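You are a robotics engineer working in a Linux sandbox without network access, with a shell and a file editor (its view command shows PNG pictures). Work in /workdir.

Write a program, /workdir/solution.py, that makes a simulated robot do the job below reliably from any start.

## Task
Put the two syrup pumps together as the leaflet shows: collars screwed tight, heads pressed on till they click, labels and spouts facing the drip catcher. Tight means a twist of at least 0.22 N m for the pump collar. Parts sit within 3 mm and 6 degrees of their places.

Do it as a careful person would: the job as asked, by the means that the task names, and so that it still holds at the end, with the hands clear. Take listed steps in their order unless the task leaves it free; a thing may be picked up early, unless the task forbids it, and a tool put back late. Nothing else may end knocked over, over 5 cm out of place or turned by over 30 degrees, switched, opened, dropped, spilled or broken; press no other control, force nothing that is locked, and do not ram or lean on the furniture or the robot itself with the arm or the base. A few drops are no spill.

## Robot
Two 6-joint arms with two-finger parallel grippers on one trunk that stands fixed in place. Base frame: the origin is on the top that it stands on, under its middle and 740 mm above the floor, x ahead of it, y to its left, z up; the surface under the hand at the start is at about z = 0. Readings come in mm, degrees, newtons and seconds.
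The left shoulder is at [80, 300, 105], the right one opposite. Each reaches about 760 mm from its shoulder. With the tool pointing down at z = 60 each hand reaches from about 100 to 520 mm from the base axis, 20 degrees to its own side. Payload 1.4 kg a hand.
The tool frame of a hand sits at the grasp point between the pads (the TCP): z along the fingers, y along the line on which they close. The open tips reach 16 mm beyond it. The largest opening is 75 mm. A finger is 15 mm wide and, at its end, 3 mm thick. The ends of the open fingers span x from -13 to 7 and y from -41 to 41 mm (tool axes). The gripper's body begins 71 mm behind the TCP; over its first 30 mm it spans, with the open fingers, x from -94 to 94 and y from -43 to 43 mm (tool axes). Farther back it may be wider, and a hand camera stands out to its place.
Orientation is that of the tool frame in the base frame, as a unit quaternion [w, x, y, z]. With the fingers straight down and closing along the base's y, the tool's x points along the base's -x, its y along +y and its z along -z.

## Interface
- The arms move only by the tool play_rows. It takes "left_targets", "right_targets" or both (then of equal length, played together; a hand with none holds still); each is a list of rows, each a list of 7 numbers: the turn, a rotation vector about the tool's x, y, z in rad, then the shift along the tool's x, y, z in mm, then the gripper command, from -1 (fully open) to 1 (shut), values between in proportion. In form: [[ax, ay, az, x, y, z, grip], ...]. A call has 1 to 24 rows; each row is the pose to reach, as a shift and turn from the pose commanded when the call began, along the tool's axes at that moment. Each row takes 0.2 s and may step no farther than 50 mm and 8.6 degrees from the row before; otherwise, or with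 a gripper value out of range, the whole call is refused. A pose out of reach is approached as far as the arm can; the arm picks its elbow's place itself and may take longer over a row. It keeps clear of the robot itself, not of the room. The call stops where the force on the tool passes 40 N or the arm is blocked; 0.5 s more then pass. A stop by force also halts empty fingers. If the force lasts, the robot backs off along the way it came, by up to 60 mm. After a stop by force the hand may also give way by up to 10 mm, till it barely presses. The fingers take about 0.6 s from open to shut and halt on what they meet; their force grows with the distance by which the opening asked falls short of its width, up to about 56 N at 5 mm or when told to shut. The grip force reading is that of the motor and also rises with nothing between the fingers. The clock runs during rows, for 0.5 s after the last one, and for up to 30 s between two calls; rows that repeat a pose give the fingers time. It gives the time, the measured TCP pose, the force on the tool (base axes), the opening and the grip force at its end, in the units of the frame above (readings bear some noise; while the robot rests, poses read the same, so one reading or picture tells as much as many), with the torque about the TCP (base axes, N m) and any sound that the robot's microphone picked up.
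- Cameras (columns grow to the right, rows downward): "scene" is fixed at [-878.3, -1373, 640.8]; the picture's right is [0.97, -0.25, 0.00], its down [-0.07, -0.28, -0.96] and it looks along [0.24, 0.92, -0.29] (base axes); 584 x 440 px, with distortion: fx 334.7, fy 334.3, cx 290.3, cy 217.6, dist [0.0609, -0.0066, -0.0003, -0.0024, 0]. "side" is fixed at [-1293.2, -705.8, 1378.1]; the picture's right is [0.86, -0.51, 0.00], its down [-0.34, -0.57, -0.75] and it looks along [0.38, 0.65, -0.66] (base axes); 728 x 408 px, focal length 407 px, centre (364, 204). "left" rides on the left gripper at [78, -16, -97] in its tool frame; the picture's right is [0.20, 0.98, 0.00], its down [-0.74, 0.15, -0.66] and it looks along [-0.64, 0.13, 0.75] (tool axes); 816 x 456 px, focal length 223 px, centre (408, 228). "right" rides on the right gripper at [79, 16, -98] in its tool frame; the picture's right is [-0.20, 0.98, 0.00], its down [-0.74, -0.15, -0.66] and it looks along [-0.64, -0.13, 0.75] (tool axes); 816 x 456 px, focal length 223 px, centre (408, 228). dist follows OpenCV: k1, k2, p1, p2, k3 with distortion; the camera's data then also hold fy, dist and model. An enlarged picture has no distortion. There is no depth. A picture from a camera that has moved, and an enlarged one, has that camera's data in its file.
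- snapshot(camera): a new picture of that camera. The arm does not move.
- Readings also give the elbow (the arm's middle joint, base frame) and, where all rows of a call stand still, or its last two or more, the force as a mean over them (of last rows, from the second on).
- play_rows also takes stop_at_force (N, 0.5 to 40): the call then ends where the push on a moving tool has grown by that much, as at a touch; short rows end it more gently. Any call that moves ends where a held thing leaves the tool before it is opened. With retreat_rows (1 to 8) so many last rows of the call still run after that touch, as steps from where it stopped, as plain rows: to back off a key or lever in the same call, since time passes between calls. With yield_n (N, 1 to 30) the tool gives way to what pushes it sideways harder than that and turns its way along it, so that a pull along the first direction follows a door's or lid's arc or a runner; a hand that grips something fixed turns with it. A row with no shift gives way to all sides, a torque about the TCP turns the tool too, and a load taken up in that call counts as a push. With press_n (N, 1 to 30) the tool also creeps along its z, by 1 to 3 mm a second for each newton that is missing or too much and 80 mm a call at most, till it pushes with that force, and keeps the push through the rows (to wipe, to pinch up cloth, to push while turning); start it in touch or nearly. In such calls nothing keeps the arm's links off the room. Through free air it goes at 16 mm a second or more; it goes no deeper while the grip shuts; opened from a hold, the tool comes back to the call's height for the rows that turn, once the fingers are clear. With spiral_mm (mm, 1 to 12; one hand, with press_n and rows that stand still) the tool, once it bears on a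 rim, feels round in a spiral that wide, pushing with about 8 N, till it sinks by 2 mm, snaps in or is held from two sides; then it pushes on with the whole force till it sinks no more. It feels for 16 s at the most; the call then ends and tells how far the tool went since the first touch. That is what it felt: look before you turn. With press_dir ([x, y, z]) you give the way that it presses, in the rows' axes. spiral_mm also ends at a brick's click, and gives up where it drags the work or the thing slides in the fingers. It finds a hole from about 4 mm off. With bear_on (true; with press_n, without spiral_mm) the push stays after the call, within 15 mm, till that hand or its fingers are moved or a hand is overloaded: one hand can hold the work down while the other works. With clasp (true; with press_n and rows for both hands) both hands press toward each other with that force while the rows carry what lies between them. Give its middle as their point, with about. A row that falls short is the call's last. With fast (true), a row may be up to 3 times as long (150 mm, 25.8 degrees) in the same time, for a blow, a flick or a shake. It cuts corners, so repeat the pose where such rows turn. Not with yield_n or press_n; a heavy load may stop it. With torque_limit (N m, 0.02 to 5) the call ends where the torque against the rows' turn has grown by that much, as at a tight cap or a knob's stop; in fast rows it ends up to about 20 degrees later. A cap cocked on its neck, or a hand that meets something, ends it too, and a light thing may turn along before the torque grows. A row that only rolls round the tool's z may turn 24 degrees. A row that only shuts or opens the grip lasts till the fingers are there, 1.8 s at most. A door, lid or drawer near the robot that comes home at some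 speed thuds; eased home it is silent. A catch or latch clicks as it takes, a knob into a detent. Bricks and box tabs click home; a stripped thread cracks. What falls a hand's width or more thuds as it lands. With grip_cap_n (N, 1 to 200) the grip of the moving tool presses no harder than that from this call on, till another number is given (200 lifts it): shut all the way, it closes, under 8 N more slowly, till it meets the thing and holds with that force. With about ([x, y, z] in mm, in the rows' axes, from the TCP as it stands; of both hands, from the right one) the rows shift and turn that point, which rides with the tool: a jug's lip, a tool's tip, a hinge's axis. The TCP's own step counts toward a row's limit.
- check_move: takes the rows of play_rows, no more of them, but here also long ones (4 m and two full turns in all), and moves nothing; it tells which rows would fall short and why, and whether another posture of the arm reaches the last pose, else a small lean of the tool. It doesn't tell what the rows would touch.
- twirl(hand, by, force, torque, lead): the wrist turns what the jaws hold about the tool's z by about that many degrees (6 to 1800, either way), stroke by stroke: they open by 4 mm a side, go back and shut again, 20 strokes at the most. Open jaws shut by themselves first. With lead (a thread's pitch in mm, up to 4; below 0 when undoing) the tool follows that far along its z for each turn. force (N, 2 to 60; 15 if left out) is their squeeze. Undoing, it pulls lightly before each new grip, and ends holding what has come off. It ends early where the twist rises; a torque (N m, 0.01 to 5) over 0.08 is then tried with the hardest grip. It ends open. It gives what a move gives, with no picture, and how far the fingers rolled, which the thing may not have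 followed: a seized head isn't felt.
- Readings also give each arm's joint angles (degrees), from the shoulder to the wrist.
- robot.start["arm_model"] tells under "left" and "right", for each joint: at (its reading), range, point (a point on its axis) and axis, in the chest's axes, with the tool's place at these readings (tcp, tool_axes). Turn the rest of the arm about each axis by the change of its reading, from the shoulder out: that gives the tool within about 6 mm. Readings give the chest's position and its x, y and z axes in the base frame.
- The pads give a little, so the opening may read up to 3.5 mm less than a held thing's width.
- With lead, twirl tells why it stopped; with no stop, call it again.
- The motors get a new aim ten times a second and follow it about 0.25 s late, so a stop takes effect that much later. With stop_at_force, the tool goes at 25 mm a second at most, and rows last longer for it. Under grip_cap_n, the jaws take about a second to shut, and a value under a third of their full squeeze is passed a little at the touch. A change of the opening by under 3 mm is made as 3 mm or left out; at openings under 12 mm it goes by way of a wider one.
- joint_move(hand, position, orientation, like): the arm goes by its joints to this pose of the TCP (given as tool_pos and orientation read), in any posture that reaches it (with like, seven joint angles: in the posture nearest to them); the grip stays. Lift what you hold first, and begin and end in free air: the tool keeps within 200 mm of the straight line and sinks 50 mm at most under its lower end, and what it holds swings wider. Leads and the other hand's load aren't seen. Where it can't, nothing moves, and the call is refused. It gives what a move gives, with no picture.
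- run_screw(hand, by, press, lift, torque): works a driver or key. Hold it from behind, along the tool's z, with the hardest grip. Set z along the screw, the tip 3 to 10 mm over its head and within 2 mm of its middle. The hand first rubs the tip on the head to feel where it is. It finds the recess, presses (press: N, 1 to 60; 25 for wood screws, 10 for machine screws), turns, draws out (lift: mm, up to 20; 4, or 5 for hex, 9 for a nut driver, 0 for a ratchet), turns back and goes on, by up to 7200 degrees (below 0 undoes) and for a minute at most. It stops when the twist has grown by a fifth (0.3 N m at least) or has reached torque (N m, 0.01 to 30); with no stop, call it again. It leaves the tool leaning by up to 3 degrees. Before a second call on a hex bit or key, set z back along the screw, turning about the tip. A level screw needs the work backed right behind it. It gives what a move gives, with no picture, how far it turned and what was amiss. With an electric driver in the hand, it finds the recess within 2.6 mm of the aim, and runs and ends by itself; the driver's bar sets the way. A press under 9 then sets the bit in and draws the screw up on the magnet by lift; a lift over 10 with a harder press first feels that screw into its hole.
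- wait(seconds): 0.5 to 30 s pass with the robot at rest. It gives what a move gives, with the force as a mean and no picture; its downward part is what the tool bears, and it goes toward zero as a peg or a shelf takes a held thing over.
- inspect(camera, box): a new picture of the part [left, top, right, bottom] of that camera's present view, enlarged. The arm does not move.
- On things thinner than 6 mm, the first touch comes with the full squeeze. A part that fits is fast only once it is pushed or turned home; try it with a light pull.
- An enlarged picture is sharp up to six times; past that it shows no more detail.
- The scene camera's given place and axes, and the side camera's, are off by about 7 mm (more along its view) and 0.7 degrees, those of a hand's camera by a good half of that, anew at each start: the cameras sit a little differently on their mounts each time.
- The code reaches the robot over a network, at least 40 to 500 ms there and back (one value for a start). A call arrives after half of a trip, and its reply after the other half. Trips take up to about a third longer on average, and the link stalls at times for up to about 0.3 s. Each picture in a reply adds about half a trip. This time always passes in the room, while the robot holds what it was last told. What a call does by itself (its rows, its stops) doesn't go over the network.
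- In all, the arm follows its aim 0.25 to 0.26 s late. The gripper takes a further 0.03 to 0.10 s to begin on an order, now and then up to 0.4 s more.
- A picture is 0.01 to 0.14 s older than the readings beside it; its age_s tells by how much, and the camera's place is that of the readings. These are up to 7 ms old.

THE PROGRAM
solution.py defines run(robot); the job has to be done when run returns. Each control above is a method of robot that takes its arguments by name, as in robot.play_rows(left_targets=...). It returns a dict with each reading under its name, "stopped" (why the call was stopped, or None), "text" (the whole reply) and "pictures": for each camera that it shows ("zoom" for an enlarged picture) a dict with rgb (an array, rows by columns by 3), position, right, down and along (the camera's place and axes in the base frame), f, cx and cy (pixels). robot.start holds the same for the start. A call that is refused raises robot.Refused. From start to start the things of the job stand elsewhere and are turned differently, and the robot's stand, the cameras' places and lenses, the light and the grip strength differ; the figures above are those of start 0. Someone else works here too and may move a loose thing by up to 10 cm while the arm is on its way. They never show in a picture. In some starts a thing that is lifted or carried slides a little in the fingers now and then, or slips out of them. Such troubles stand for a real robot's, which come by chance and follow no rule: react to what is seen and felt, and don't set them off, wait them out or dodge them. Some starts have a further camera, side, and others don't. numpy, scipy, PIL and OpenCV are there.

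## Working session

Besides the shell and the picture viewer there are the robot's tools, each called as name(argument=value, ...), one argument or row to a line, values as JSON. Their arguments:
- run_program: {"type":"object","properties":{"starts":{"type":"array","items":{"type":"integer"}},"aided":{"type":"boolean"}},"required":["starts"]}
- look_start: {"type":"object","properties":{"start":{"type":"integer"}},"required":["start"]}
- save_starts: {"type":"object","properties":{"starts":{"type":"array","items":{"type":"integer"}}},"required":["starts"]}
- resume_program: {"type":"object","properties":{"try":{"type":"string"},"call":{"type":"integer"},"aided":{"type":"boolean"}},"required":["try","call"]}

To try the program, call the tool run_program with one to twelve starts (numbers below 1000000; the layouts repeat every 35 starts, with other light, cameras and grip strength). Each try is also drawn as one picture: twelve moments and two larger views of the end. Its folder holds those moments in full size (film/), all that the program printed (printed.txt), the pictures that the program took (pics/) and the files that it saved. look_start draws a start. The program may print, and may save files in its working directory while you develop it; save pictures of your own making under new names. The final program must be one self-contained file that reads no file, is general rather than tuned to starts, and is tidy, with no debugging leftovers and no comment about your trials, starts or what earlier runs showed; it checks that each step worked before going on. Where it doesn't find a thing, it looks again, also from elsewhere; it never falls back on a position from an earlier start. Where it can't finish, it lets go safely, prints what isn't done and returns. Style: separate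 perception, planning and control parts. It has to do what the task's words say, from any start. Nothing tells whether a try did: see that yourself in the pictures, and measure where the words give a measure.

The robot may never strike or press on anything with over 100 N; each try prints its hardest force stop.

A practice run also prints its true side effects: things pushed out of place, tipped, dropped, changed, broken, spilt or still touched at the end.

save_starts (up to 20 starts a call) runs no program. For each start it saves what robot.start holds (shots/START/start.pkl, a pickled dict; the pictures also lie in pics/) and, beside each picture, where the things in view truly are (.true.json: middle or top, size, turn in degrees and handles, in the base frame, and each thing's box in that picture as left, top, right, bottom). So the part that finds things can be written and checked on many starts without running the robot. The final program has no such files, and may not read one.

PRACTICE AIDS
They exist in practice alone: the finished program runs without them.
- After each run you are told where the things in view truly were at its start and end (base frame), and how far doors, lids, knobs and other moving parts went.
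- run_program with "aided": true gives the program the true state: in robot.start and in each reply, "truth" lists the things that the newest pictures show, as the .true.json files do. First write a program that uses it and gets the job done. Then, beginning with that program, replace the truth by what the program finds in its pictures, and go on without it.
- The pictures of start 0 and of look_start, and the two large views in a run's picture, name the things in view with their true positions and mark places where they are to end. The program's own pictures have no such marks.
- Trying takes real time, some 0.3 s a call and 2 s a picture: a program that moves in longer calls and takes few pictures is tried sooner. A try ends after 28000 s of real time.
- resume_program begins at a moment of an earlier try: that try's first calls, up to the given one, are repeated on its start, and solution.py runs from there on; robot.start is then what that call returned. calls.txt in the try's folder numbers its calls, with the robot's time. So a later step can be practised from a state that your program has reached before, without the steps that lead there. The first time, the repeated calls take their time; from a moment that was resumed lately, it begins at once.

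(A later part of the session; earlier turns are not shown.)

run_program(
  starts=[210,211,212,213,214,215,216,217,218,219],
)

```text
start 210: the program ran to its end; ended at 1788 s after 1223 calls; force stops 0; side effects: none; picture: runs/058_start210/film.png
truly, at the start (base frame, mm): syrup stand middle [319.0, 16.0, 24.0], turned -95.0 degrees; drip catcher middle [195.0, 30.0, 9.0], turned -90.0 degrees; brown sugar jar middle [358.0, 180.0, 67.0], turned 85.0 degrees; pump barrel middle [145.0, 167.0, 11.0], turned -90.0 degrees; pump spring middle [339.0, 267.0, 15.0], turned 7.0 degrees; honey jar middle [545.0, -31.0, 67.0], turned -38.0 degrees; pump barrel middle [187.0, -313.0, 11.0], turned 109.0 degrees; pump plunger middle [290.0, -187.0, 46.0], turned -83.0 degrees; pump collar middle [30.0, 138.0, 16.0], turned 128.0 degrees; pump head middle [270.0, 194.0, 14.0], turned -111.0 degrees; pump collar middle [127.0, 34.0, 16.0], turned -169.0 degrees; pump head middle [404.0, -179.0, 14.0], turned 84.0 degrees; leaflet middle [532.0, 250.0, 133.0], turned -89.0 degrees; parts drainer middle [294.0, -215.0, 24.0], turned -83.0 degrees; parts drainer middle [235.0, 313.0, 24.0], turned -84.0 degrees; rice box cover middle [363.0, -500.0, 18.0], turned -90.0 degrees
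truly, at the end (base frame, mm): syrup stand middle [319.0, 16.0, 24.0], turned -95.0 degrees; drip catcher middle [290.0, 19.0, 17.0], turned -95.0 degrees; brown sugar jar middle [353.0, 59.0, 75.0], turned -96.0 degrees; pump barrel middle [354.0, 59.0, 90.0], turned 129.0 degrees; pump spring middle [354.0, 58.0, 107.0], turned -123.0 degrees; pump plunger middle [354.0, 59.0, 159.0], turned -58.0 degrees; honey jar middle [345.0, -33.0, 75.0], turned -96.0 degrees; pump barrel middle [345.0, -33.0, 90.0], turned 82.0 degrees; pump plunger middle [345.0, -32.0, 159.0], turned -29.0 degrees; pump collar middle [345.0, -33.0, 146.0], turned -95.0 degrees; pump head middle [332.0, 61.0, 198.0], turned -96.0 degrees; pump collar middle [353.0, 59.0, 146.0], turned 90.0 degrees; pump head middle [323.0, -30.0, 198.0], turned -95.0 degrees; long divider middle [231.0, -500.0, 24.0], turned -90.0 degrees; short divider middle [195.0, -500.0, 24.0], turned -90.0 degrees; short divider middle [159.0, -500.0, 24.0], turned -90.0 degrees
Both pumps are assembled.

start 211: the program ran to its end; ended at 2118 s after 1278 calls; force stops 0; side effects: none; picture: runs/058_start211/film.png
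truly, at the start (base frame, mm): syrup stand middle [500.0, -159.0, 24.0], turned 9.0 degrees; drip catcher middle [287.0, -76.0, 9.0], turned 170.0 degrees; brown sugar jar middle [173.0, 96.0, 67.0], turned -126.0 degrees; pump barrel middle [347.0, 237.0, 14.0], turned 91.0 degrees; pump spring middle [364.0, 24.0, 15.0], turned 170.0 degrees; honey jar middle [483.0, -324.0, 67.0], turned 110.0 degrees; pump barrel middle [188.0, -190.0, 11.0], turned -50.0 degrees; pump spring middle [370.0, -222.0, 15.0], turned -3.0 degrees; pump plunger middle [295.0, -242.0, 46.0], turned -90.0 degrees; pump collar middle [402.0, 312.0, 16.0], turned 72.0 degrees; pump head middle [205.0, 360.0, 14.0], turned 173.0 degrees; pump collar middle [366.0, -309.0, 16.0], turned -176.0 degrees; pump head middle [399.0, 115.0, 14.0], turned 40.0 degrees; parts drainer middle [295.0, -270.0, 24.0], turned -90.0 degrees; parts drainer middle [305.0, 246.0, 24.0], turned -85.0 degrees; leaflet middle [561.0, 181.0, 133.0], turned -86.0 degrees
truly, at the end (base frame, mm): syrup stand middle [500.0, -159.0, 24.0], turned 9.0 degrees; drip catcher middle [504.0, -189.0, 17.0], turned -171.0 degrees; brown sugar jar middle [450.0, -137.0, 75.0], turned 7.0 degrees; pump barrel middle [541.0, -122.0, 90.0], turned 35.0 degrees; pump spring middle [542.0, -123.0, 107.0], turned 161.0 degrees; pump plunger middle [541.0, -122.0, 159.0], turned -72.0 degrees; honey jar middle [541.0, -122.0, 75.0], turned 7.0 degrees; pump plunger middle [450.0, -137.0, 159.0], turned -129.0 degrees; pump collar middle [541.0, -122.0, 146.0], turned 134.0 degrees; pump head middle [544.0, -144.0, 198.0], turned 8.0 degrees; pump collar middle [450.0, -137.0, 146.0], turned 1.0 degrees; pump head middle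 [454.0, -159.0, 199.0], turned 8.0 degrees; short divider middle [209.0, -550.0, 24.0], turned -90.0 degrees; short divider middle [245.0, -550.0, 24.0], turned -90.0 degrees; long divider middle [281.0, -550.0, 24.0], turned -90.0 degrees
Both pumps are assembled.

start 212: the program ran to its end; ended at 1944 s after 1293 calls; force stops 0; side effects: none; picture: runs/058_start212/film.png
truly, at the start (base frame, mm): syrup stand middle [380.0, -29.0, 24.0], turned -87.0 degrees; drip catcher middle [112.0, -49.0, 9.0], turned -87.0 degrees; brown sugar jar middle [407.0, 130.0, 67.0], turned 164.0 degrees; pump barrel middle [278.0, 212.0, 14.0], turned -61.0 degrees; pump spring middle [216.0, 98.0, 15.0], turned -7.0 degrees; pump plunger middle [320.0, 198.0, 46.0], turned -92.0 degrees; honey jar middle [503.0, -178.0, 67.0], turned -176.0 degrees; pump barrel middle [208.0, -223.0, 14.0], turned -95.0 degrees; pump spring middle [339.0, -199.0, 15.0], turned 175.0 degrees; pump plunger middle [262.0, -271.0, 46.0], turned -84.0 degrees; pump collar middle [434.0, 325.0, 16.0], turned -74.0 degrees; pump head middle [271.0, 31.0, 14.0], turned 167.0 degrees; pump collar middle [626.0, -171.0, 16.0], turned 7.0 degrees; pump head middle [423.0, -320.0, 14.0], turned 70.0 degrees; parts drainer middle [321.0, 226.0, 24.0], turned -92.0 degrees; parts drainer middle [264.0, -299.0, 24.0], turned -84.0 degrees
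truly, at the end (base frame, mm): syrup stand middle [380.0, -29.0, 24.0], turned -87.0 degrees; drip catcher middle [348.0, -32.0, 17.0], turned -87.0 degrees; brown sugar jar middle [408.0, 18.0, 75.0], turned -88.0 degrees; pump barrel middle [408.0, 18.0, 90.0], turned 2.0 degrees; pump spring middle [408.0, 19.0, 107.0], turned 62.0 degrees; pump plunger middle [407.0, 18.0, 159.0], turned -177.0 degrees; honey jar middle [412.0, -74.0, 75.0], turned -88.0 degrees; pump barrel middle [412.0, -74.0, 90.0], turned 134.0 degrees; pump spring middle [412.0, -72.0, 107.0], turned -156.0 degrees; pump plunger middle [412.0, -73.0, 159.0], turned -123.0 degrees; pump collar middle [412.0, -74.0, 146.0], turned -4.0 degrees; pump head middle [385.0, 17.0, 198.0], turned -87.0 degrees; pump collar middle [408.0, 18.0, 146.0], turned -112.0 degrees; pump head middle [390.0, -75.0, 198.0], turned -87.0 degrees; short divider middle [245.0, -550.0, 24.0], turned -90.0 degrees; short divider middle [209.0, -550.0, 24.0], turned -90.0 degrees
Setback: the barrel slipped out of the fingers.
Setback: the barrel slipped out of the fingers.
Both pumps are assembled.

start 213: the program ran to its end; ended at 1540 s after 1160 calls; force stops 0; side effects: none; picture: runs/058_start213/film.png
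truly, at the start (base frame, mm): syrup stand middle [376.0, -27.0, 24.0], turned -92.0 degrees; drip catcher middle [177.0, 72.0, 9.0], turned 178.0 degrees; brown sugar jar middle [164.0, 210.0, 67.0], turned -69.0 degrees; pump barrel middle [376.0, 260.0, 11.0], turned -21.0 degrees; pump spring middle [233.0, -25.0, 15.0], turned -27.0 degrees; pump plunger middle [295.0, 202.0, 46.0], turned -90.0 degrees; honey jar middle [543.0, -102.0, 67.0], turned -50.0 degrees; pump barrel middle [125.0, -129.0, 11.0], turned 166.0 degrees; pump spring middle [143.0, -31.0, 15.0], turned 42.0 degrees; pump plunger middle [307.0, -231.0, 46.0], turned -85.0 degrees; pump collar middle [424.0, 123.0, 16.0], turned -90.0 degrees; pump head middle [182.0, 334.0, 14.0], turned 121.0 degrees; pump collar middle [453.0, -173.0, 16.0], turned 172.0 degrees; pump head middle [183.0, -246.0, 14.0], turned -93.0 degrees; parts drainer middle [310.0, -259.0, 24.0], turned -85.0 degrees; parts drainer middle [295.0, 230.0, 24.0], turned -90.0 degrees
truly, at the end (base frame, mm): syrup stand middle [376.0, -27.0, 24.0], turned -92.0 degrees; drip catcher middle [347.0, -26.0, 17.0], turned -92.0 degrees; brown sugar jar middle [408.0, 18.0, 75.0], turned -93.0 degrees; pump barrel middle [408.0, 18.0, 90.0], turned 16.0 degrees; pump plunger middle [407.0, 18.0, 159.0], turned -132.0 degrees; honey jar middle [405.0, -74.0, 75.0], turned -93.0 degrees; pump barrel middle [405.0, -74.0, 90.0], turned 91.0 degrees; pump plunger middle [404.0, -74.0, 159.0], turned -11.0 degrees; pump collar middle [408.0, 18.0, 146.0], turned 71.0 degrees; pump head middle [382.0, -74.0, 198.0], turned -91.0 degrees; pump collar middle [405.0, -74.0, 146.0], turned -64.0 degrees; pump head middle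 [385.0, 19.0, 198.0], turned -92.0 degrees; short divider middle [209.0, -550.0, 24.0], turned -90.0 degrees; short divider middle [245.0, -550.0, 24.0], turned -90.0 degrees; long divider middle [281.0, -550.0, 24.0], turned -90.0 degrees
Both pumps are assembled.

start 214: the program ran to its end; ended at 1521 s after 1180 calls; force stops 0; side effects: none; picture: runs/058_start214/film.png
truly, at the start (base frame, mm): syrup stand middle [395.0, 391.0, 24.0], turned -102.0 degrees; drip catcher middle [262.0, 420.0, 9.0], turned -88.0 degrees; brown sugar jar middle [448.0, 537.0, 67.0], turned 93.0 degrees; pump barrel middle [144.0, 504.0, 11.0], turned 30.0 degrees; pump spring middle [437.0, 649.0, 15.0], turned -42.0 degrees; pump plunger middle [363.0, 590.0, 46.0], turned -90.0 degrees; honey jar middle [570.0, 303.0, 67.0], turned 114.0 degrees; pump barrel middle [113.0, 2.0, 11.0], turned -38.0 degrees; pump plunger middle [306.0, 162.0, 46.0], turned -91.0 degrees; pump collar middle [225.0, 691.0, 16.0], turned -104.0 degrees; pump head middle [292.0, 733.0, 14.0], turned -12.0 degrees; pump collar middle [485.0, 69.0, 16.0], turned 72.0 degrees; pump head middle [181.0, 207.0, 14.0], turned -9.0 degrees; lacquer rice box middle [375.0, -435.0, 25.0], turned -90.0 degrees; rice box cover middle [413.0, -150.0, 18.0], turned -90.0 degrees; long divider middle [281.0, -150.0, 24.0], turned -90.0 degrees
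truly, at the end (base frame, mm): syrup stand middle [395.0, 391.0, 24.0], turned -102.0 degrees; drip catcher middle [366.0, 397.0, 17.0], turned -103.0 degrees; brown sugar jar middle [434.0, 429.0, 75.0], turned -104.0 degrees; pump barrel middle [434.0, 429.0, 90.0], turned 75.0 degrees; pump plunger middle [434.0, 429.0, 159.0], turned -74.0 degrees; honey jar middle [415.0, 340.0, 75.0], turned -104.0 degrees; pump barrel middle [414.0, 340.0, 90.0], turned 94.0 degrees; pump plunger middle [414.0, 340.0, 159.0], turned -8.0 degrees; pump collar middle [434.0, 429.0, 146.0], turned -13.0 degrees; pump head middle [412.0, 434.0, 198.0], turned -102.0 degrees; pump collar middle [415.0, 340.0, 146.0], turned -49.0 degrees; pump head middle [392.0, 345.0, 198.0], turned -103.0 degrees
Both pumps are assembled.

start 215: the program ran to its end; ended at 1951 s after 1325 calls; force stops 0; side effects: none; picture: runs/058_start215/film.png
truly, at the start (base frame, mm): syrup stand middle [371.0, 226.0, 24.0], turned 3.0 degrees; drip catcher middle [140.0, 137.0, 9.0], turned -159.0 degrees; brown sugar jar middle [152.0, 406.0, 67.0], turned -76.0 degrees; pump barrel middle [233.0, 306.0, 11.0], turned -7.0 degrees; pump spring middle [185.0, 595.0, 15.0], turned 162.0 degrees; pump plunger middle [295.0, 402.0, 46.0], turned -90.0 degrees; honey jar middle [431.0, -92.0, 67.0], turned -11.0 degrees; pump barrel middle [514.0, 30.0, 11.0], turned 88.0 degrees; pump spring middle [355.0, -31.0, 15.0], turned -150.0 degrees; pump plunger middle [295.0, -42.0, 46.0], turned -90.0 degrees; pump collar middle [452.0, 468.0, 16.0], turned 87.0 degrees; pump head middle [162.0, 256.0, 14.0], turned -1.0 degrees; pump collar middle [638.0, 10.0, 16.0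], turned 83.0 degrees; pump head middle [144.0, -72.0, 14.0], turned 41.0 degrees; rice box cover middle [413.0, -350.0, 18.0], turned -90.0 degrees; long divider middle [281.0, -350.0, 24.0], turned -90.0 degrees
truly, at the end (base frame, mm): syrup stand middle [371.0, 226.0, 24.0], turned 2.0 degrees; drip catcher middle [372.0, 196.0, 17.0], turned 2.0 degrees; brown sugar jar middle [324.0, 254.0, 75.0], turned 1.0 degrees; pump barrel middle [323.0, 254.0, 90.0], turned 57.0 degrees; honey jar middle [416.0, 258.0, 75.0], turned 1.0 degrees; pump barrel middle [415.0, 258.0, 90.0], turned 152.0 degrees; pump plunger middle [415.0, 258.0, 159.0], turned -86.0 degrees; pump collar middle [324.0, 254.0, 146.0], turned 110.0 degrees; pump head middle [324.0, 231.0, 198.0], turned 2.0 degrees; pump collar middle [416.0, 258.0, 146.0], turned -120.0 degrees; pump head middle [416.0, 236.0, 199.0], turned 2.0 degrees; short divider middle [245.0, -350.0, 24.0], turned -90.0 degrees; short divider middle [209.0, -350.0, 24.0], turned -90.0 degrees; long divider middle [281.0, -350.0, 24.0], turned -90.0 degrees; parts drainer middle [294.0, 428.0, 24.0], turned -90.0 degrees
Setback: the collar isn't where it was.
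Both pumps are assembled.

start 216: the program ran to its end; ended at 2149 s after 1180 calls; force stops 0; side effects: none; picture: runs/058_start216/film.png
truly, at the start (base frame, mm): syrup stand middle [370.0, -20.0, 24.0], turned -88.0 degrees; drip catcher middle [178.0, 14.0, 9.0], turned -173.0 degrees; brown sugar jar middle [383.0, 164.0, 67.0], turned -115.0 degrees; pump barrel middle [150.0, 139.0, 11.0], turned 27.0 degrees; pump spring middle [364.0, 313.0, 15.0], turned -163.0 degrees; pump plunger middle [295.0, 202.0, 46.0], turned -90.0 degrees; honey jar middle [415.0, -239.0, 67.0], turned 6.0 degrees; pump barrel middle [174.0, -273.0, 11.0], turned 174.0 degrees; pump spring middle [429.0, -141.0, 15.0], turned 38.0 degrees; pump plunger middle [299.0, -221.0, 46.0], turned -92.0 degrees; pump collar middle [415.0, 307.0, 16.0], turned -85.0 degrees; pump collar middle [406.0, -328.0, 16.0], turned 56.0 degrees; pump head middle [136.0, -133.0, 14.0], turned -135.0 degrees; parts drainer middle [299.0, -248.0, 24.0], turned -92.0 degrees; parts drainer middle [295.0, 230.0, 24.0], turned -90.0 degrees; long divider middle [281.0, -550.0, 24.0], turned -90.0 degrees
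truly, at the end (base frame, mm): syrup stand middle [371.0, -20.0, 24.0], turned -88.0 degrees; drip catcher middle [339.0, -21.0, 17.0], turned -88.0 degrees; brown sugar jar middle [399.0, 27.0, 75.0], turned -89.0 degrees; pump barrel middle [399.0, 27.0, 90.0], turned 57.0 degrees; pump spring middle [403.0, -65.0, 107.0], turned 172.0 degrees; pump plunger middle [399.0, 27.0, 159.0], turned 176.0 degrees; honey jar middle [403.0, -65.0, 75.0], turned -89.0 degrees; pump barrel middle [403.0, -66.0, 90.0], turned 108.0 degrees; pump spring middle [399.0, 28.0, 107.0], turned 2.0 degrees; pump plunger middle [403.0, -66.0, 159.0], turned -99.0 degrees; pump collar middle [399.0, 27.0, 146.0], turned -10.0 degrees; pump head middle [381.0, -67.0, 198.0], turned -87.0 degrees; pump collar middle [403.0, -65.0, 146.0], turned -140.0 degrees; pump head middle [377.0, 27.0, 198.0], turned -88.0 degrees; short divider middle [209.0, -550.0, 24.0], turned -90.0 degrees; short divider middle [245.0, -550.0, 24.0], turned -90.0 degrees
Setback: the right arm was held up: a pose was out of reach.
Both pumps are assembled.

start 217: the program ran to its end; ended at 1722 s after 1215 calls; force stops 0; side effects: none; picture: runs/058_start217/film.png
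truly, at the start (base frame, mm): syrup stand middle [318.0, 121.0, 24.0], turned 3.0 degrees; drip catcher middle [147.0, 103.0, 9.0], turned -108.0 degrees; brown sugar jar middle [424.0, 516.0, 67.0], turned 58.0 degrees; pump barrel middle [410.0, 394.0, 11.0], turned -151.0 degrees; pump spring middle [467.0, 129.0, 15.0], turned -90.0 degrees; pump plunger middle [295.0, 352.0, 46.0], turned -90.0 degrees; honey jar middle [374.0, -17.0, 67.0], turned 62.0 degrees; pump barrel middle [610.0, -75.0, 11.0], turned -82.0 degrees; pump plunger middle [283.0, -114.0, 46.0], turned -94.0 degrees; pump collar middle [145.0, 320.0, 16.0], turned 12.0 degrees; pump head middle [175.0, 515.0, 14.0], turned -1.0 degrees; pump collar middle [494.0, -217.0, 16.0], turned 145.0 degrees; pump head middle [257.0, -6.0, 14.0], turned -23.0 degrees; rice box cover middle [413.0, -400.0, 18.0], turned -90.0 degrees; parts drainer middle [295.0, 380.0, 24.0], turned -90.0 degrees; long divider middle [281.0, -400.0, 24.0], turned -90.0 degrees
truly, at the end (base frame, mm): syrup stand middle [318.0, 121.0, 24.0], turned 3.0 degrees; drip catcher middle [320.0, 89.0, 17.0], turned -177.0 degrees; brown sugar jar middle [270.0, 149.0, 75.0], turned 1.0 degrees; pump barrel middle [271.0, 149.0, 90.0], turned 85.0 degrees; pump spring middle [271.0, 150.0, 107.0], turned -26.0 degrees; pump plunger middle [271.0, 149.0, 159.0], turned -101.0 degrees; honey jar middle [362.0, 153.0, 75.0], turned 1.0 degrees; pump barrel middle [362.0, 153.0, 90.0], turned 151.0 degrees; pump plunger middle [362.0, 153.0, 159.0], turned -148.0 degrees; pump collar middle [270.0, 149.0, 146.0], turned -108.0 degrees; pump head middle [363.0, 131.0, 198.0], turned 3.0 degrees; pump collar middle [362.0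, 153.0, 146.0], turned 26.0 degrees; pump head middle [272.0, 127.0, 198.0], turned 3.0 degrees; short divider middle [209.0, -400.0, 24.0], turned -90.0 degrees; short divider middle [245.0, -400.0, 24.0], turned -90.0 degrees; long divider middle [281.0, -400.0, 24.0], turned -90.0 degrees
Setback: there is no clear way for the right arm.
Both pumps are assembled.

start 218: the program ran to its end; ended at 2070 s after 1249 calls; force stops 0; side effects: none; picture: runs/058_start218/film.png
truly, at the start (base frame, mm): syrup stand middle [391.0, 204.0, 24.0], turned -96.0 degrees; drip catcher middle [234.0, 172.0, 9.0], turned 70.0 degrees; brown sugar jar middle [389.0, 465.0, 67.0], turned -141.0 degrees; pump barrel middle [175.0, 494.0, 19.0], turned 118.0 degrees; pump plunger middle [225.0, 411.0, 46.0], turned -75.0 degrees; honey jar middle [492.0, 2.0, 67.0], turned 104.0 degrees; pump barrel middle [341.0, -139.0, 15.0], turned -45.0 degrees; pump spring middle [410.0, 45.0, 15.0], turned -160.0 degrees; pump collar middle [394.0, 563.0, 16.0], turned -20.0 degrees; pump head middle [472.0, 501.0, 14.0], turned -11.0 degrees; pump collar middle [545.0, -148.0, 16.0], turned 92.0 degrees; pump head middle [116.0, 33.0, 14.0], turned 116.0 degrees; rice box cover middle [413.0, -350.0, 18.0], turned -90.0 degrees; parts drainer middle [218.0, 438.0, 24.0], turned -75.0 degrees; long divider middle [281.0, -350.0, 24.0], turned -90.0 degrees; short divider middle [245.0, -350.0, 24.0], turned -90.0 degrees
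truly, at the end (base frame, mm): syrup stand middle [391.0, 204.0, 24.0], turned -97.0 degrees; drip catcher middle [360.0, 208.0, 17.0], turned 84.0 degrees; brown sugar jar middle [427.0, 246.0, 75.0], turned -97.0 degrees; pump barrel middle [427.0, 246.0, 90.0], turned -170.0 degrees; pump spring middle [425.0, 246.0, 107.0], turned 63.0 degrees; pump plunger middle [426.0, 246.0, 159.0], turned -177.0 degrees; honey jar middle [416.0, 155.0, 75.0], turned -98.0 degrees; pump barrel middle [417.0, 155.0, 90.0], turned 32.0 degrees; pump spring middle [417.0, 155.0, 107.0], turned -129.0 degrees; pump plunger middle [416.0, 155.0, 159.0], turned -4.0 degrees; pump collar middle [427.0, 246.0, 146.0], turned 108.0 degrees; pump head middle [404.0, 248.0, 198.0], turned -96.0 degrees; pump collar middle [416.0, 155.0, 146.0], turned -80.0 degrees; pump head middle [394.0, 158.0, 199.0], turned -96.0 degrees; short divider middle [245.0, -350.0, 24.0], turned -90.0 degrees; short divider middle [209.0, -350.0, 24.0], turned -90.0 degrees
Setback: the catcher isn't where it was.
Both pumps are assembled.

start 219: the program ran to its end; ended at 1931 s after 1225 calls; force stops 0; side effects: none; picture: runs/058_start219/film.png
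truly, at the start (base frame, mm): syrup stand middle [408.0, 6.0, 24.0], turned -90.0 degrees; drip catcher middle [202.0, -86.0, 9.0], turned -1.0 degrees; brown sugar jar middle [374.0, 172.0, 67.0], turned 90.0 degrees; pump barrel middle [217.0, 44.0, 11.0], turned 82.0 degrees; pump spring middle [94.0, 170.0, 15.0], turned 150.0 degrees; pump plunger middle [286.0, 212.0, 46.0], turned -88.0 degrees; honey jar middle [562.0, -174.0, 67.0], turned 170.0 degrees; pump barrel middle [192.0, -258.0, 11.0], turned -77.0 degrees; pump spring middle [508.0, -398.0, 15.0], turned -87.0 degrees; pump plunger middle [332.0, -250.0, 46.0], turned -103.0 degrees; pump collar middle [238.0, 402.0, 16.0], turned 123.0 degrees; pump head middle [387.0, 316.0, 14.0], turned 109.0 degrees; pump collar middle [472.0, -225.0, 16.0], turned -137.0 degrees; pump head middle [199.0, -169.0, 14.0], turned -123.0 degrees; parts drainer middle [326.0, -278.0, 24.0], turned -103.0 degrees; parts drainer middle [285.0, 240.0, 24.0], turned -88.0 degrees
truly, at the end (base frame, mm): syrup stand middle [408.0, 6.0, 24.0], turned -90.0 degrees; drip catcher middle [377.0, 5.0, 17.0], turned 90.0 degrees; brown sugar jar middle [438.0, 52.0, 75.0], turned -92.0 degrees; pump barrel middle [438.0, 52.0, 90.0], turned 14.0 degrees; pump plunger middle [438.0, 51.0, 159.0], turned -15.0 degrees; honey jar middle [438.0, -40.0, 75.0], turned -92.0 degrees; pump plunger middle [437.0, -40.0, 159.0], turned -95.0 degrees; pump collar middle [438.0, -40.0, 146.0], turned -74.0 degrees; pump head middle [415.0, 52.0, 198.0], turned -90.0 degrees; pump collar middle [438.0, 52.0, 146.0], turned -3.0 degrees; pump head middle [415.0, -39.0, 198.0], turned -90.0 degrees; short divider middle [245.0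, -550.0, 24.0], turned -90.0 degrees; short divider middle [209.0, -550.0, 24.0], turned -90.0 degrees; long divider middle [281.0, -550.0, 24.0], turned -90.0 degrees; divider stand middle [245.0, -550.0, 9.0], turned -90.0 degrees
Both pumps are assembled.
```

View /workdir/runs/058_start212/film.png

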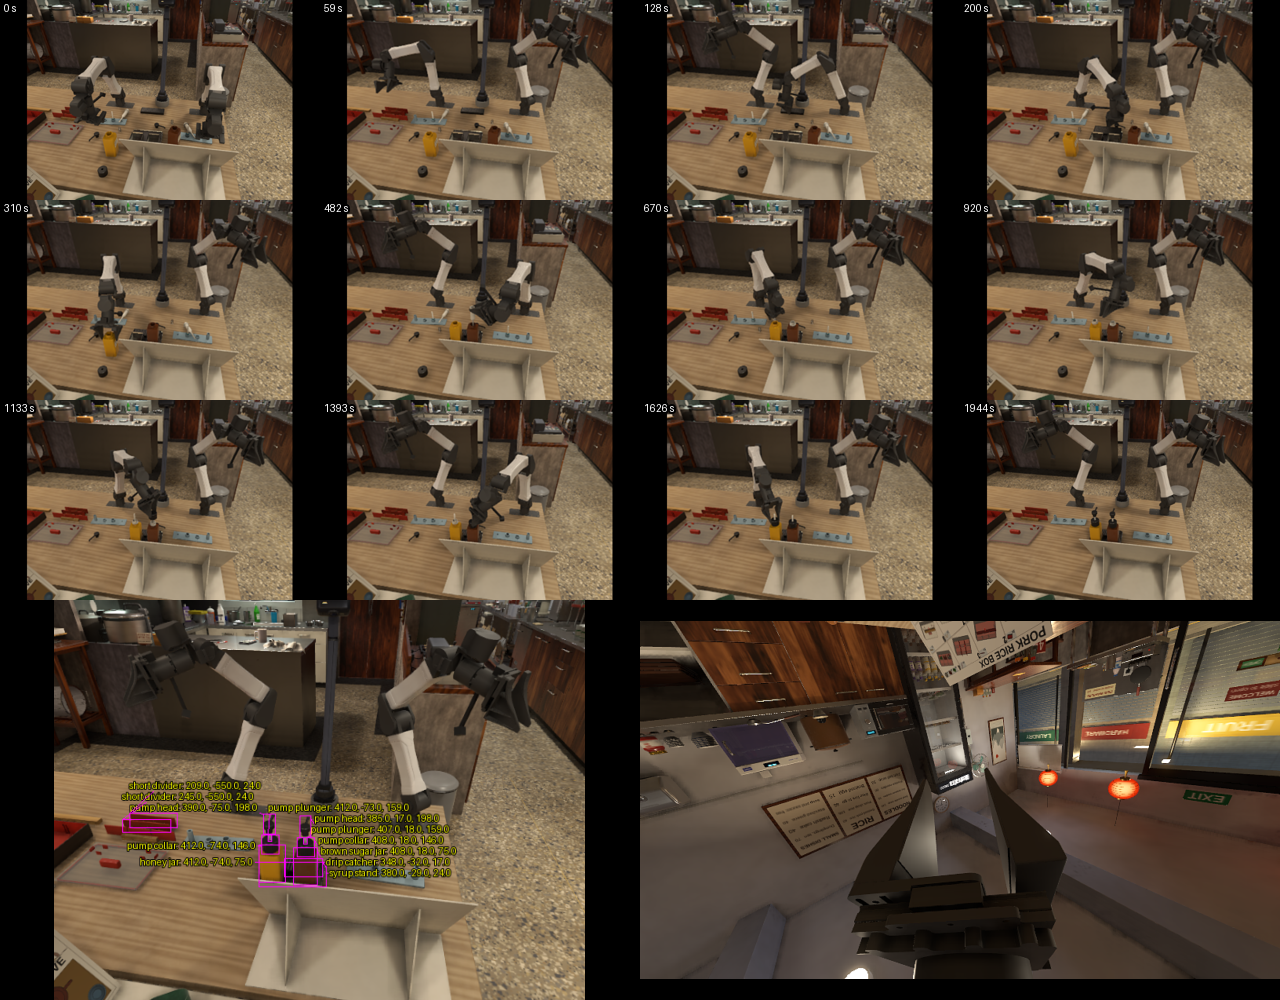

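run_program(
  starts=[220,221,222,223,224,225,226,227,228,229],
)

```text
start 220: the program ran to its end; ended at 1850 s after 1198 calls; force stops 0; side effects: none; picture: runs/059_start220/film.png
truly, at the start (base frame, mm): syrup stand middle [368.0, 78.0, 24.0], turned -87.0 degrees; drip catcher middle [134.0, 101.0, 9.0], turned 34.0 degrees; brown sugar jar middle [459.0, 264.0, 67.0], turned -101.0 degrees; pump barrel middle [340.0, 317.0, 15.0], turned -82.0 degrees; pump plunger middle [284.0, 279.0, 46.0], turned -88.0 degrees; honey jar middle [397.0, -90.0, 67.0], turned 12.0 degrees; pump barrel middle [452.0, -223.0, 11.0], turned -28.0 degrees; pump spring middle [459.0, -95.0, 15.0], turned -30.0 degrees; pump collar middle [341.0, 461.0, 16.0], turned -162.0 degrees; pump head middle [122.0, 404.0, 14.0], turned 162.0 degrees; pump collar middle [588.0, -116.0, 16.0], turned 105.0 degrees; pump head middle [136.0, -58.0, 14.0], turned -131.0 degrees; parts drainer middle [282.0, 307.0, 24.0], turned -88.0 degrees; rice box cover middle [413.0, -450.0, 18.0], turned -90.0 degrees; parts drainer middle [281.0, -187.0, 24.0], turned -91.0 degrees; leaflet middle [606.0, 300.0, 133.0], turned -91.0 degrees
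truly, at the end (base frame, mm): syrup stand middle [368.0, 78.0, 24.0], turned -87.0 degrees; drip catcher middle [338.0, 77.0, 17.0], turned 93.0 degrees; brown sugar jar middle [395.0, 126.0, 75.0], turned -88.0 degrees; pump barrel middle [395.0, 126.0, 90.0], turned 67.0 degrees; honey jar middle [401.0, 34.0, 75.0], turned -88.0 degrees; pump barrel middle [401.0, 34.0, 90.0], turned 64.0 degrees; pump spring middle [395.0, 126.0, 107.0], turned -24.0 degrees; pump plunger middle [401.0, 34.0, 159.0], turned -28.0 degrees; pump collar middle [401.0, 34.0, 146.0], turned -41.0 degrees; pump head middle [379.0, 32.0, 198.0], turned -86.0 degrees; pump collar middle [395.0, 126.0, 146.0], turned -28.0 degrees; pump head middle [372.0, 124.0, 198.0], turned -87.0 degrees; short divider middle [209.0, -450.0, 24.0], turned -90.0 degrees; short divider middle [245.0, -450.0, 24.0], turned -90.0 degrees; long divider middle [281.0, -450.0, 24.0], turned -90.0 degrees
Both pumps are assembled.

start 221: the program ran to its end; ended at 1984 s after 1292 calls; force stops 0; side effects: none; picture: runs/059_start221/film.png
truly, at the start (base frame, mm): syrup stand middle [369.0, 181.0, 24.0], turned 11.0 degrees; drip catcher middle [155.0, 141.0, 9.0], turned 2.0 degrees; brown sugar jar middle [139.0, 435.0, 67.0], turned 150.0 degrees; pump barrel middle [449.0, 542.0, 11.0], turned -145.0 degrees; pump spring middle [295.0, 302.0, 15.0], turned -90.0 degrees; pump plunger middle [310.0, 443.0, 46.0], turned -91.0 degrees; honey jar middle [529.0, -146.0, 67.0], turned 69.0 degrees; pump barrel middle [572.0, -5.0, 11.0], turned -106.0 degrees; pump spring middle [431.0, -138.0, 15.0], turned -73.0 degrees; pump plunger middle [298.0, -39.0, 46.0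], turned -98.0 degrees; pump collar middle [390.0, 521.0, 16.0], turned 106.0 degrees; pump head middle [190.0, 256.0, 14.0], turned 66.0 degrees; pump collar middle [144.0, -42.0, 16.0], turned 95.0 degrees; pump head middle [145.0, 57.0, 14.0], turned 172.0 degrees; rice box cover middle [413.0, -350.0, 18.0], turned -90.0 degrees; long divider middle [281.0, -350.0, 24.0], turned -90.0 degrees
truly, at the end (base frame, mm): syrup stand middle [369.0, 181.0, 24.0], turned 11.0 degrees; drip catcher middle [375.0, 151.0, 17.0], turned 11.0 degrees; brown sugar jar middle [318.0, 202.0, 75.0], turned 10.0 degrees; pump barrel middle [408.0, 220.0, 90.0], turned 66.0 degrees; honey jar middle [408.0, 220.0, 75.0], turned 11.0 degrees; pump barrel middle [318.0, 202.0, 90.0], turned 146.0 degrees; pump plunger middle [407.0, 219.0, 159.0], turned 10.0 degrees; pump collar middle [408.0, 220.0, 146.0], turned -146.0 degrees; pump head middle [411.0, 198.0, 198.0], turned 11.0 degrees; pump collar middle [318.0, 202.0, 146.0], turned 1.0 degrees; pump head middle [322.0, 179.0, 198.0], turned 11.0 degrees
Setback: the head can't be put down as it is held.
Setback: the head isn't where it was.
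Setback: there is no clear way for the left arm.
Both pumps are assembled.

start 222: the program ran to its end; ended at 1876 s after 1190 calls; force stops 0; side effects: none; picture: runs/059_start222/film.png
truly, at the start (base frame, mm): syrup stand middle [370.0, 101.0, 24.0], turned -91.0 degrees; drip catcher middle [182.0, 93.0, 9.0], turned -17.0 degrees; brown sugar jar middle [322.0, 333.0, 67.0], turned -142.0 degrees; pump barrel middle [368.0, 484.0, 11.0], turned 75.0 degrees; honey jar middle [113.0, -51.0, 67.0], turned -162.0 degrees; pump barrel middle [439.0, -143.0, 11.0], turned 5.0 degrees; pump collar middle [364.0, 407.0, 16.0], turned -94.0 degrees; pump head middle [378.0, 230.0, 14.0], turned 81.0 degrees; pump collar middle [550.0, -269.0, 16.0], turned 48.0 degrees; pump head middle [117.0, -163.0, 14.0], turned 117.0 degrees; leaflet middle [551.0, 237.0, 133.0], turned -90.0 degrees; rice box cover middle [363.0, -450.0, 18.0], turned -90.0 degrees; parts drainer middle [213.0, 299.0, 24.0], turned -92.0 degrees; long divider middle [231.0, -450.0, 24.0], turned -90.0 degrees; short divider middle [195.0, -450.0, 24.0], turned -90.0 degrees; divider stand middle [195.0, -450.0, 9.0], turned -90.0 degrees
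truly, at the end (base frame, mm): syrup stand middle [370.0, 101.0, 24.0], turned -91.0 degrees; drip catcher middle [340.0, 102.0, 17.0], turned -91.0 degrees; brown sugar jar middle [401.0, 146.0, 75.0], turned -93.0 degrees; pump barrel middle [400.0, 55.0, 90.0], turned 54.0 degrees; pump plunger middle [400.0, 146.0, 159.0], turned -101.0 degrees; honey jar middle [399.0, 55.0, 75.0], turned -93.0 degrees; pump barrel middle [400.0, 146.0, 90.0], turned 119.0 degrees; pump spring middle [401.0, 145.0, 107.0], turned 119.0 degrees; pump plunger middle [399.0, 54.0, 159.0], turned -80.0 degrees; pump collar middle [401.0, 146.0, 146.0], turned 105.0 degrees; pump head middle [378.0, 147.0, 198.0], turned -91.0 degrees; pump collar middle [399.0, 55.0, 146.0], turned -136.0 degrees; pump head middle [377.0, 55.0, 198.0], turned -91.0 degrees; long divider middle [231.0, -450.0, 24.0], turned -90.0 degrees; short divider middle [195.0, -450.0, 24.0], turned -90.0 degrees; short divider middle [159.0, -450.0, 24.0], turned -90.0 degrees
Both pumps are assembled.

start 223: the program ran to its end; ended at 1693 s after 1233 calls; force stops 0; side effects: none; picture: runs/059_start223/film.png
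truly, at the start (base frame, mm): syrup stand middle [416.0, 0.0, 24.0], turned -90.0 degrees; drip catcher middle [250.0, 5.0, 9.0], turned -105.0 degrees; brown sugar jar middle [417.0, 343.0, 67.0], turned -171.0 degrees; pump barrel middle [350.0, 195.0, 15.0], turned -133.0 degrees; pump spring middle [351.0, 116.0, 15.0], turned 133.0 degrees; pump plunger middle [295.0, 202.0, 46.0], turned -90.0 degrees; honey jar middle [468.0, -199.0, 67.0], turned -9.0 degrees; pump barrel middle [517.0, -339.0, 17.0], turned 22.0 degrees; pump spring middle [374.0, -159.0, 15.0], turned 102.0 degrees; pump plunger middle [258.0, -247.0, 46.0], turned -79.0 degrees; pump collar middle [73.0, 139.0, 16.0], turned 172.0 degrees; pump head middle [190.0, 163.0, 14.0], turned -104.0 degrees; pump collar middle [387.0, -300.0, 16.0], turned 109.0 degrees; pump head middle [267.0, -385.0, 22.0], turned 61.0 degrees; parts drainer middle [295.0, 230.0, 24.0], turned -90.0 degrees; parts drainer middle [263.0, -275.0, 24.0], turned -79.0 degrees
truly, at the end (base frame, mm): syrup stand middle [416.0, 0.0, 24.0], turned -90.0 degrees; drip catcher middle [385.0, 1.0, 17.0], turned -90.0 degrees; brown sugar jar middle [446.0, 46.0, 75.0], turned -91.0 degrees; pump barrel middle [445.0, 46.0, 90.0], turned 86.0 degrees; pump spring middle [445.0, 47.0, 107.0], turned 147.0 degrees; pump plunger middle [445.0, 46.0, 159.0], turned -79.0 degrees; honey jar middle [446.0, -46.0, 75.0], turned -91.0 degrees; pump barrel middle [446.0, -45.0, 90.0], turned 61.0 degrees; pump plunger middle [446.0, -46.0, 159.0], turned -36.0 degrees; pump collar middle [446.0, -46.0, 146.0], turned -143.0 degrees; pump head middle [423.0, 46.0, 198.0], turned -89.0 degrees; pump collar middle [446.0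, 46.0, 146.0], turned -140.0 degrees; pump head middle [423.0, -46.0, 198.0], turned -89.0 degrees; short divider middle [209.0, -550.0, 24.0], turned -90.0 degrees; short divider middle [245.0, -550.0, 24.0], turned -90.0 degrees; long divider middle [281.0, -550.0, 24.0], turned -90.0 degrees
Both pumps are assembled.

start 224: the program ran to its end; ended at 1970 s after 1205 calls; force stops 0; side effects: none; picture: runs/059_start224/film.png
truly, at the start (base frame, mm): syrup stand middle [403.0, 154.0, 24.0], turned -98.0 degrees; drip catcher middle [266.0, 165.0, 9.0], turned -87.0 degrees; brown sugar jar middle [172.0, 374.0, 67.0], turned 78.0 degrees; pump barrel middle [260.0, 446.0, 20.0], turned -135.0 degrees; pump spring middle [411.0, 345.0, 15.0], turned 71.0 degrees; pump plunger middle [295.0, 352.0, 46.0], turned -90.0 degrees; honey jar middle [426.0, -82.0, 67.0], turned -37.0 degrees; pump barrel middle [585.0, -134.0, 11.0], turned -153.0 degrees; pump spring middle [463.0, -13.0, 15.0], turned -94.0 degrees; pump collar middle [428.0, 420.0, 16.0], turned -16.0 degrees; pump collar middle [109.0, -147.0, 16.0], turned 78.0 degrees; pump head middle [179.0, -10.0, 14.0], turned -12.0 degrees; rice box cover middle [413.0, -400.0, 18.0], turned -90.0 degrees; parts drainer middle [295.0, 380.0, 24.0], turned -90.0 degrees; long divider middle [281.0, -400.0, 24.0], turned -90.0 degrees; leaflet middle [600.0, 290.0, 133.0], turned -91.0 degrees
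truly, at the end (base frame, mm): syrup stand middle [403.0, 154.0, 24.0], turned -98.0 degrees; drip catcher middle [374.0, 159.0, 17.0], turned -98.0 degrees; brown sugar jar middle [440.0, 195.0, 75.0], turned -99.0 degrees; pump barrel middle [440.0, 195.0, 90.0], turned 44.0 degrees; pump spring middle [440.0, 194.0, 107.0], turned 47.0 degrees; pump plunger middle [440.0, 195.0, 159.0], turned -61.0 degrees; honey jar middle [426.0, 104.0, 75.0], turned -100.0 degrees; pump barrel middle [426.0, 105.0, 90.0], turned -176.0 degrees; pump spring middle [426.0, 104.0, 107.0], turned -161.0 degrees; pump plunger middle [426.0, 105.0, 159.0], turned -109.0 degrees; pump collar middle [440.0, 195.0, 146.0], turned 129.0 degrees; pump head middle [419.0, 198.0, 198.0], turned -98.0 degrees; pump collar middle [426.0, 104.0, 146.0], turned -22.0 degrees; pump head middle [404.0, 108.0, 198.0], turned -98.0 degrees; short divider middle [245.0, -400.0, 24.0], turned -90.0 degrees; short divider middle [209.0, -400.0, 24.0], turned -90.0 degrees
Both pumps are assembled.

start 225: the program ran to its end; ended at 1790 s after 1163 calls; force stops 0; side effects: none; picture: runs/059_start225/film.png
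truly, at the start (base frame, mm): syrup stand middle [411.0, 4.0, 24.0], turned -92.0 degrees; drip catcher middle [146.0, -89.0, 9.0], turned 71.0 degrees; brown sugar jar middle [395.0, 384.0, 67.0], turned -173.0 degrees; pump barrel middle [393.0, 222.0, 11.0], turned -107.0 degrees; pump spring middle [412.0, 130.0, 15.0], turned -178.0 degrees; honey jar middle [578.0, -128.0, 67.0], turned -111.0 degrees; pump barrel middle [305.0, -122.0, 11.0], turned -90.0 degrees; pump spring middle [466.0, -185.0, 15.0], turned -135.0 degrees; pump plunger middle [270.0, -260.0, 46.0], turned -88.0 degrees; pump collar middle [442.0, 300.0, 16.0], turned 97.0 degrees; pump head middle [263.0, -7.0, 14.0], turned 147.0 degrees; pump collar middle [450.0, -320.0, 16.0], turned 180.0 degrees; pump head middle [416.0, -166.0, 14.0], turned -176.0 degrees; parts drainer middle [271.0, -288.0, 24.0], turned -88.0 degrees; parts drainer middle [229.0, 204.0, 24.0], turned -117.0 degrees; leaflet middle [608.0, 170.0, 133.0], turned -91.0 degrees
truly, at the end (base frame, mm): syrup stand middle [411.0, 4.0, 24.0], turned -92.0 degrees; drip catcher middle [380.0, 5.0, 17.0], turned 88.0 degrees; brown sugar jar middle [443.0, 49.0, 75.0], turned -93.0 degrees; pump barrel middle [443.0, 50.0, 90.0], turned 7.0 degrees; pump spring middle [443.0, 51.0, 107.0], turned -150.0 degrees; honey jar middle [440.0, -43.0, 75.0], turned -93.0 degrees; pump barrel middle [440.0, -42.0, 90.0], turned 31.0 degrees; pump spring middle [440.0, -41.0, 107.0], turned 165.0 degrees; pump plunger middle [439.0, -42.0, 159.0], turned -41.0 degrees; pump collar middle [443.0, 49.0, 146.0], turned -78.0 degrees; pump head middle [421.0, 51.0, 198.0], turned -92.0 degrees; pump collar middle [440.0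, -43.0, 146.0], turned -12.0 degrees; pump head middle [417.0, -42.0, 198.0], turned -91.0 degrees; short divider middle [209.0, -550.0, 24.0], turned -90.0 degrees; short divider middle [245.0, -550.0, 24.0], turned -90.0 degrees; long divider middle [281.0, -550.0, 24.0], turned -90.0 degrees
Both pumps are assembled.

start 226: the program ran to its end; ended at 1908 s after 1299 calls; force stops 0; side effects: none; picture: runs/059_start226/film.png
truly, at the start (base frame, mm): syrup stand middle [416.0, 307.0, 24.0], turned -93.0 degrees; drip catcher middle [235.0, 249.0, 9.0], turned -24.0 degrees; brown sugar jar middle [140.0, 433.0, 67.0], turned 132.0 degrees; pump barrel middle [112.0, 567.0, 11.0], turned 111.0 degrees; pump plunger middle [295.0, 502.0, 46.0], turned -90.0 degrees; honey jar middle [602.0, 160.0, 67.0], turned 144.0 degrees; pump barrel middle [509.0, -11.0, 11.0], turned 135.0 degrees; pump plunger middle [269.0, 70.0, 46.0], turned -77.0 degrees; pump collar middle [425.0, 520.0, 16.0], turned 17.0 degrees; pump head middle [434.0, 622.0, 14.0], turned 173.0 degrees; pump collar middle [395.0, 139.0, 16.0], turned 169.0 degrees; pump head middle [133.0, 127.0, 14.0], turned -63.0 degrees; rice box cover middle [413.0, -250.0, 18.0], turned -90.0 degrees; long divider middle [281.0, -250.0, 24.0], turned -90.0 degrees; parts drainer middle [295.0, 530.0, 24.0], turned -90.0 degrees; short divider middle [245.0, -250.0, 24.0], turned -90.0 degrees
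truly, at the end (base frame, mm): syrup stand middle [416.0, 307.0, 24.0], turned -93.0 degrees; drip catcher middle [386.0, 309.0, 17.0], turned -93.0 degrees; brown sugar jar middle [448.0, 352.0, 75.0], turned -94.0 degrees; pump barrel middle [443.0, 260.0, 90.0], turned 52.0 degrees; pump spring middle [450.0, 351.0, 107.0], turned -89.0 degrees; pump plunger middle [447.0, 351.0, 160.0], turned 165.0 degrees; honey jar middle [444.0, 260.0, 75.0], turned -94.0 degrees; pump barrel middle [449.0, 351.0, 90.0], turned 110.0 degrees; pump plunger middle [443.0, 259.0, 159.0], turned -11.0 degrees; pump collar middle [448.0, 352.0, 146.0], turned 171.0 degrees; pump head middle [424.0, 352.0, 198.0], turned -92.0 degrees; pump collar middle [444.0, 260.0, 146.0], turned 11.0 degrees; pump head middle [421.0, 260.0, 198.0], turned -92.0 degrees
Setback: the catcher slipped out of the fingers.
Both pumps are assembled.

start 227: the program ran to its end; ended at 1924 s after 1221 calls; force stops 0; side effects: none; picture: runs/059_start227/film.png
truly, at the start (base frame, mm): syrup stand middle [400.0, 190.0, 24.0], turned 90.0 degrees; drip catcher middle [198.0, 171.0, 9.0], turned 15.0 degrees; brown sugar jar middle [419.0, 338.0, 67.0], turned -117.0 degrees; pump barrel middle [372.0, 427.0, 11.0], turned -98.0 degrees; pump spring middle [463.0, 486.0, 15.0], turned -22.0 degrees; pump plunger middle [207.0, 347.0, 46.0], turned -65.0 degrees; honey jar middle [151.0, -116.0, 67.0], turned -22.0 degrees; pump barrel middle [148.0, -6.0, 11.0], turned -134.0 degrees; pump spring middle [443.0, -150.0, 15.0], turned -23.0 degrees; pump plunger middle [277.0, -40.0, 46.0], turned -89.0 degrees; pump collar middle [316.0, 352.0, 16.0], turned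 -53.0 degrees; pump head middle [320.0, 517.0, 14.0], turned 88.0 degrees; pump collar middle [603.0, 28.0, 16.0], turned 110.0 degrees; pump head middle [520.0, -66.0, 14.0], turned 175.0 degrees; rice box cover middle [413.0, -350.0, 18.0], turned -90.0 degrees; long divider middle [281.0, -350.0, 24.0], turned -90.0 degrees
truly, at the end (base frame, mm): syrup stand middle [401.0, 189.0, 24.0], turned 90.0 degrees; drip catcher middle [432.0, 189.0, 17.0], turned 90.0 degrees; brown sugar jar middle [371.0, 143.0, 75.0], turned 88.0 degrees; pump barrel middle [370.0, 235.0, 90.0], turned 140.0 degrees; pump plunger middle [371.0, 235.0, 160.0], turned -83.0 degrees; honey jar middle [371.0, 235.0, 75.0], turned 89.0 degrees; pump barrel middle [371.0, 143.0, 90.0], turned 114.0 degrees; pump spring middle [371.0, 143.0, 107.0], turned 84.0 degrees; pump plunger middle [372.0, 143.0, 159.0], turned -56.0 degrees; pump collar middle [371.0, 143.0, 146.0], turned 56.0 degrees; pump head middle [394.0, 235.0, 199.0], turned 90.0 degrees; pump collar middle [371.0, 235.0, 146.0], turned -21.0 degrees; pump head middle [394.0, 143.0, 198.0], turned 90.0 degrees; short divider middle [245.0, -350.0, 24.0], turned -90.0 degrees; short divider middle [209.0, -350.0, 24.0], turned -90.0 degrees; long divider middle [281.0, -350.0, 24.0], turned -90.0 degrees
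Setback: the head isn't where it was.
Setback: the head didn't go where it was pushed.
Both pumps are assembled.

start 228: the program ran to its end; ended at 1651 s after 1186 calls; force stops 0; side effects: none; picture: runs/059_start228/film.png
truly, at the start (base frame, mm): syrup stand middle [391.0, 107.0, 24.0], turned -97.0 degrees; drip catcher middle [218.0, 70.0, 9.0], turned 40.0 degrees; brown sugar jar middle [576.0, -17.0, 67.0], turned -158.0 degrees; pump barrel middle [418.0, 402.0, 11.0], turned 36.0 degrees; pump spring middle [281.0, 500.0, 15.0], turned -117.0 degrees; pump plunger middle [295.0, 302.0, 46.0], turned -90.0 degrees; honey jar middle [402.0, -63.0, 67.0], turned -69.0 degrees; pump barrel middle [175.0, -369.0, 19.0], turned -175.0 degrees; pump spring middle [557.0, -80.0, 15.0], turned 121.0 degrees; pump collar middle [190.0, 243.0, 16.0], turned -62.0 degrees; pump head middle [167.0, 350.0, 14.0], turned 4.0 degrees; pump collar middle [316.0, -148.0, 16.0], turned -140.0 degrees; pump head middle [292.0, -237.0, 14.0], turned 43.0 degrees; parts drainer middle [295.0, 330.0, 24.0], turned -90.0 degrees; rice box cover middle [413.0, -450.0, 18.0], turned -90.0 degrees; leaflet middle [592.0, 266.0, 133.0], turned -89.0 degrees
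truly, at the end (base frame, mm): syrup stand middle [391.0, 107.0, 24.0], turned -97.0 degrees; drip catcher middle [361.0, 111.0, 17.0], turned -97.0 degrees; brown sugar jar middle [427.0, 149.0, 75.0], turned -98.0 degrees; pump barrel middle [427.0, 149.0, 90.0], turned 84.0 degrees; pump spring middle [415.0, 59.0, 107.0], turned -75.0 degrees; pump plunger middle [427.0, 149.0, 159.0], turned -86.0 degrees; honey jar middle [415.0, 58.0, 75.0], turned -99.0 degrees; pump barrel middle [415.0, 58.0, 90.0], turned 95.0 degrees; pump spring middle [426.0, 149.0, 107.0], turned 81.0 degrees; pump collar middle [427.0, 149.0, 146.0], turned 33.0 degrees; pump head middle [405.0, 152.0, 198.0], turned -98.0 degrees; pump collar middle [415.0, 58.0, 146.0], turned 30.0 degrees; pump head middle [393.0, 61.0, 198.0], turned -98.0 degrees; long divider middle [237.0, -475.0, 24.0], turned -81.0 degrees; divider stand middle [202.0, -481.0, 9.0], turned -81.0 degrees
Both pumps are assembled.

start 229: the program ran to its end; ended at 2191 s after 1339 calls; force stops 0; side effects: none; picture: runs/059_start229/film.png
truly, at the start (base frame, mm): syrup stand middle [405.0, 106.0, 24.0], turned -94.0 degrees; drip catcher middle [107.0, 68.0, 9.0], turned 102.0 degrees; brown sugar jar middle [205.0, 378.0, 67.0], turned -157.0 degrees; pump barrel middle [286.0, 498.0, 11.0], turned 142.0 degrees; pump spring middle [404.0, 280.0, 15.0], turned -121.0 degrees; pump plunger middle [295.0, 302.0, 46.0], turned -90.0 degrees; honey jar middle [377.0, -77.0, 67.0], turned 2.0 degrees; pump barrel middle [590.0, -56.0, 11.0], turned 179.0 degrees; pump spring middle [357.0, -221.0, 15.0], turned 111.0 degrees; pump plunger middle [248.0, -70.0, 46.0],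 turned -89.0 degrees; pump collar middle [448.0, 423.0, 16.0], turned -47.0 degrees; pump head middle [192.0, 187.0, 14.0], turned 25.0 degrees; pump collar middle [275.0, 59.0, 16.0], turned 48.0 degrees; pump head middle [288.0, 147.0, 14.0], turned 171.0 degrees; parts drainer middle [295.0, 330.0, 24.0], turned -90.0 degrees; rice box cover middle [413.0, -450.0, 18.0], turned -90.0 degrees
truly, at the end (base frame, mm): syrup stand middle [405.0, 106.0, 24.0], turned -94.0 degrees; drip catcher middle [375.0, 107.0, 17.0], turned 86.0 degrees; brown sugar jar middle [438.0, 149.0, 75.0], turned -95.0 degrees; pump barrel middle [433.0, 58.0, 90.0], turned 40.0 degrees; honey jar middle [432.0, 58.0, 75.0], turned -95.0 degrees; pump barrel middle [438.0, 149.0, 90.0], turned 81.0 degrees; pump plunger middle [432.0, 58.0, 159.0], turned -79.0 degrees; pump collar middle [432.0, 58.0, 146.0], turned 30.0 degrees; pump head middle [410.0, 59.0, 199.0], turned -93.0 degrees; pump collar middle [438.0, 149.0, 146.0], turned -119.0 degrees; pump head middle [415.0, 151.0, 198.0], turned -94.0 degrees; short divider middle [209.0, -450.0, 24.0], turned -90.0 degrees; short divider middle [245.0, -450.0, 24.0], turned -90.0 degrees; long divider middle [281.0, -450.0, 24.0], turned -90.0 degrees
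Setback: the barrel slipped out of the fingers.
Setback: the collar isn't where it was.
Both pumps are assembled.
```

save_starts(
  starts=[228],
)

```text
shots/228: start.pkl, pics/000_scene.true.json, pics/000_right.true.json, pics/000_left.true.json, pics/000_side.true.json
```

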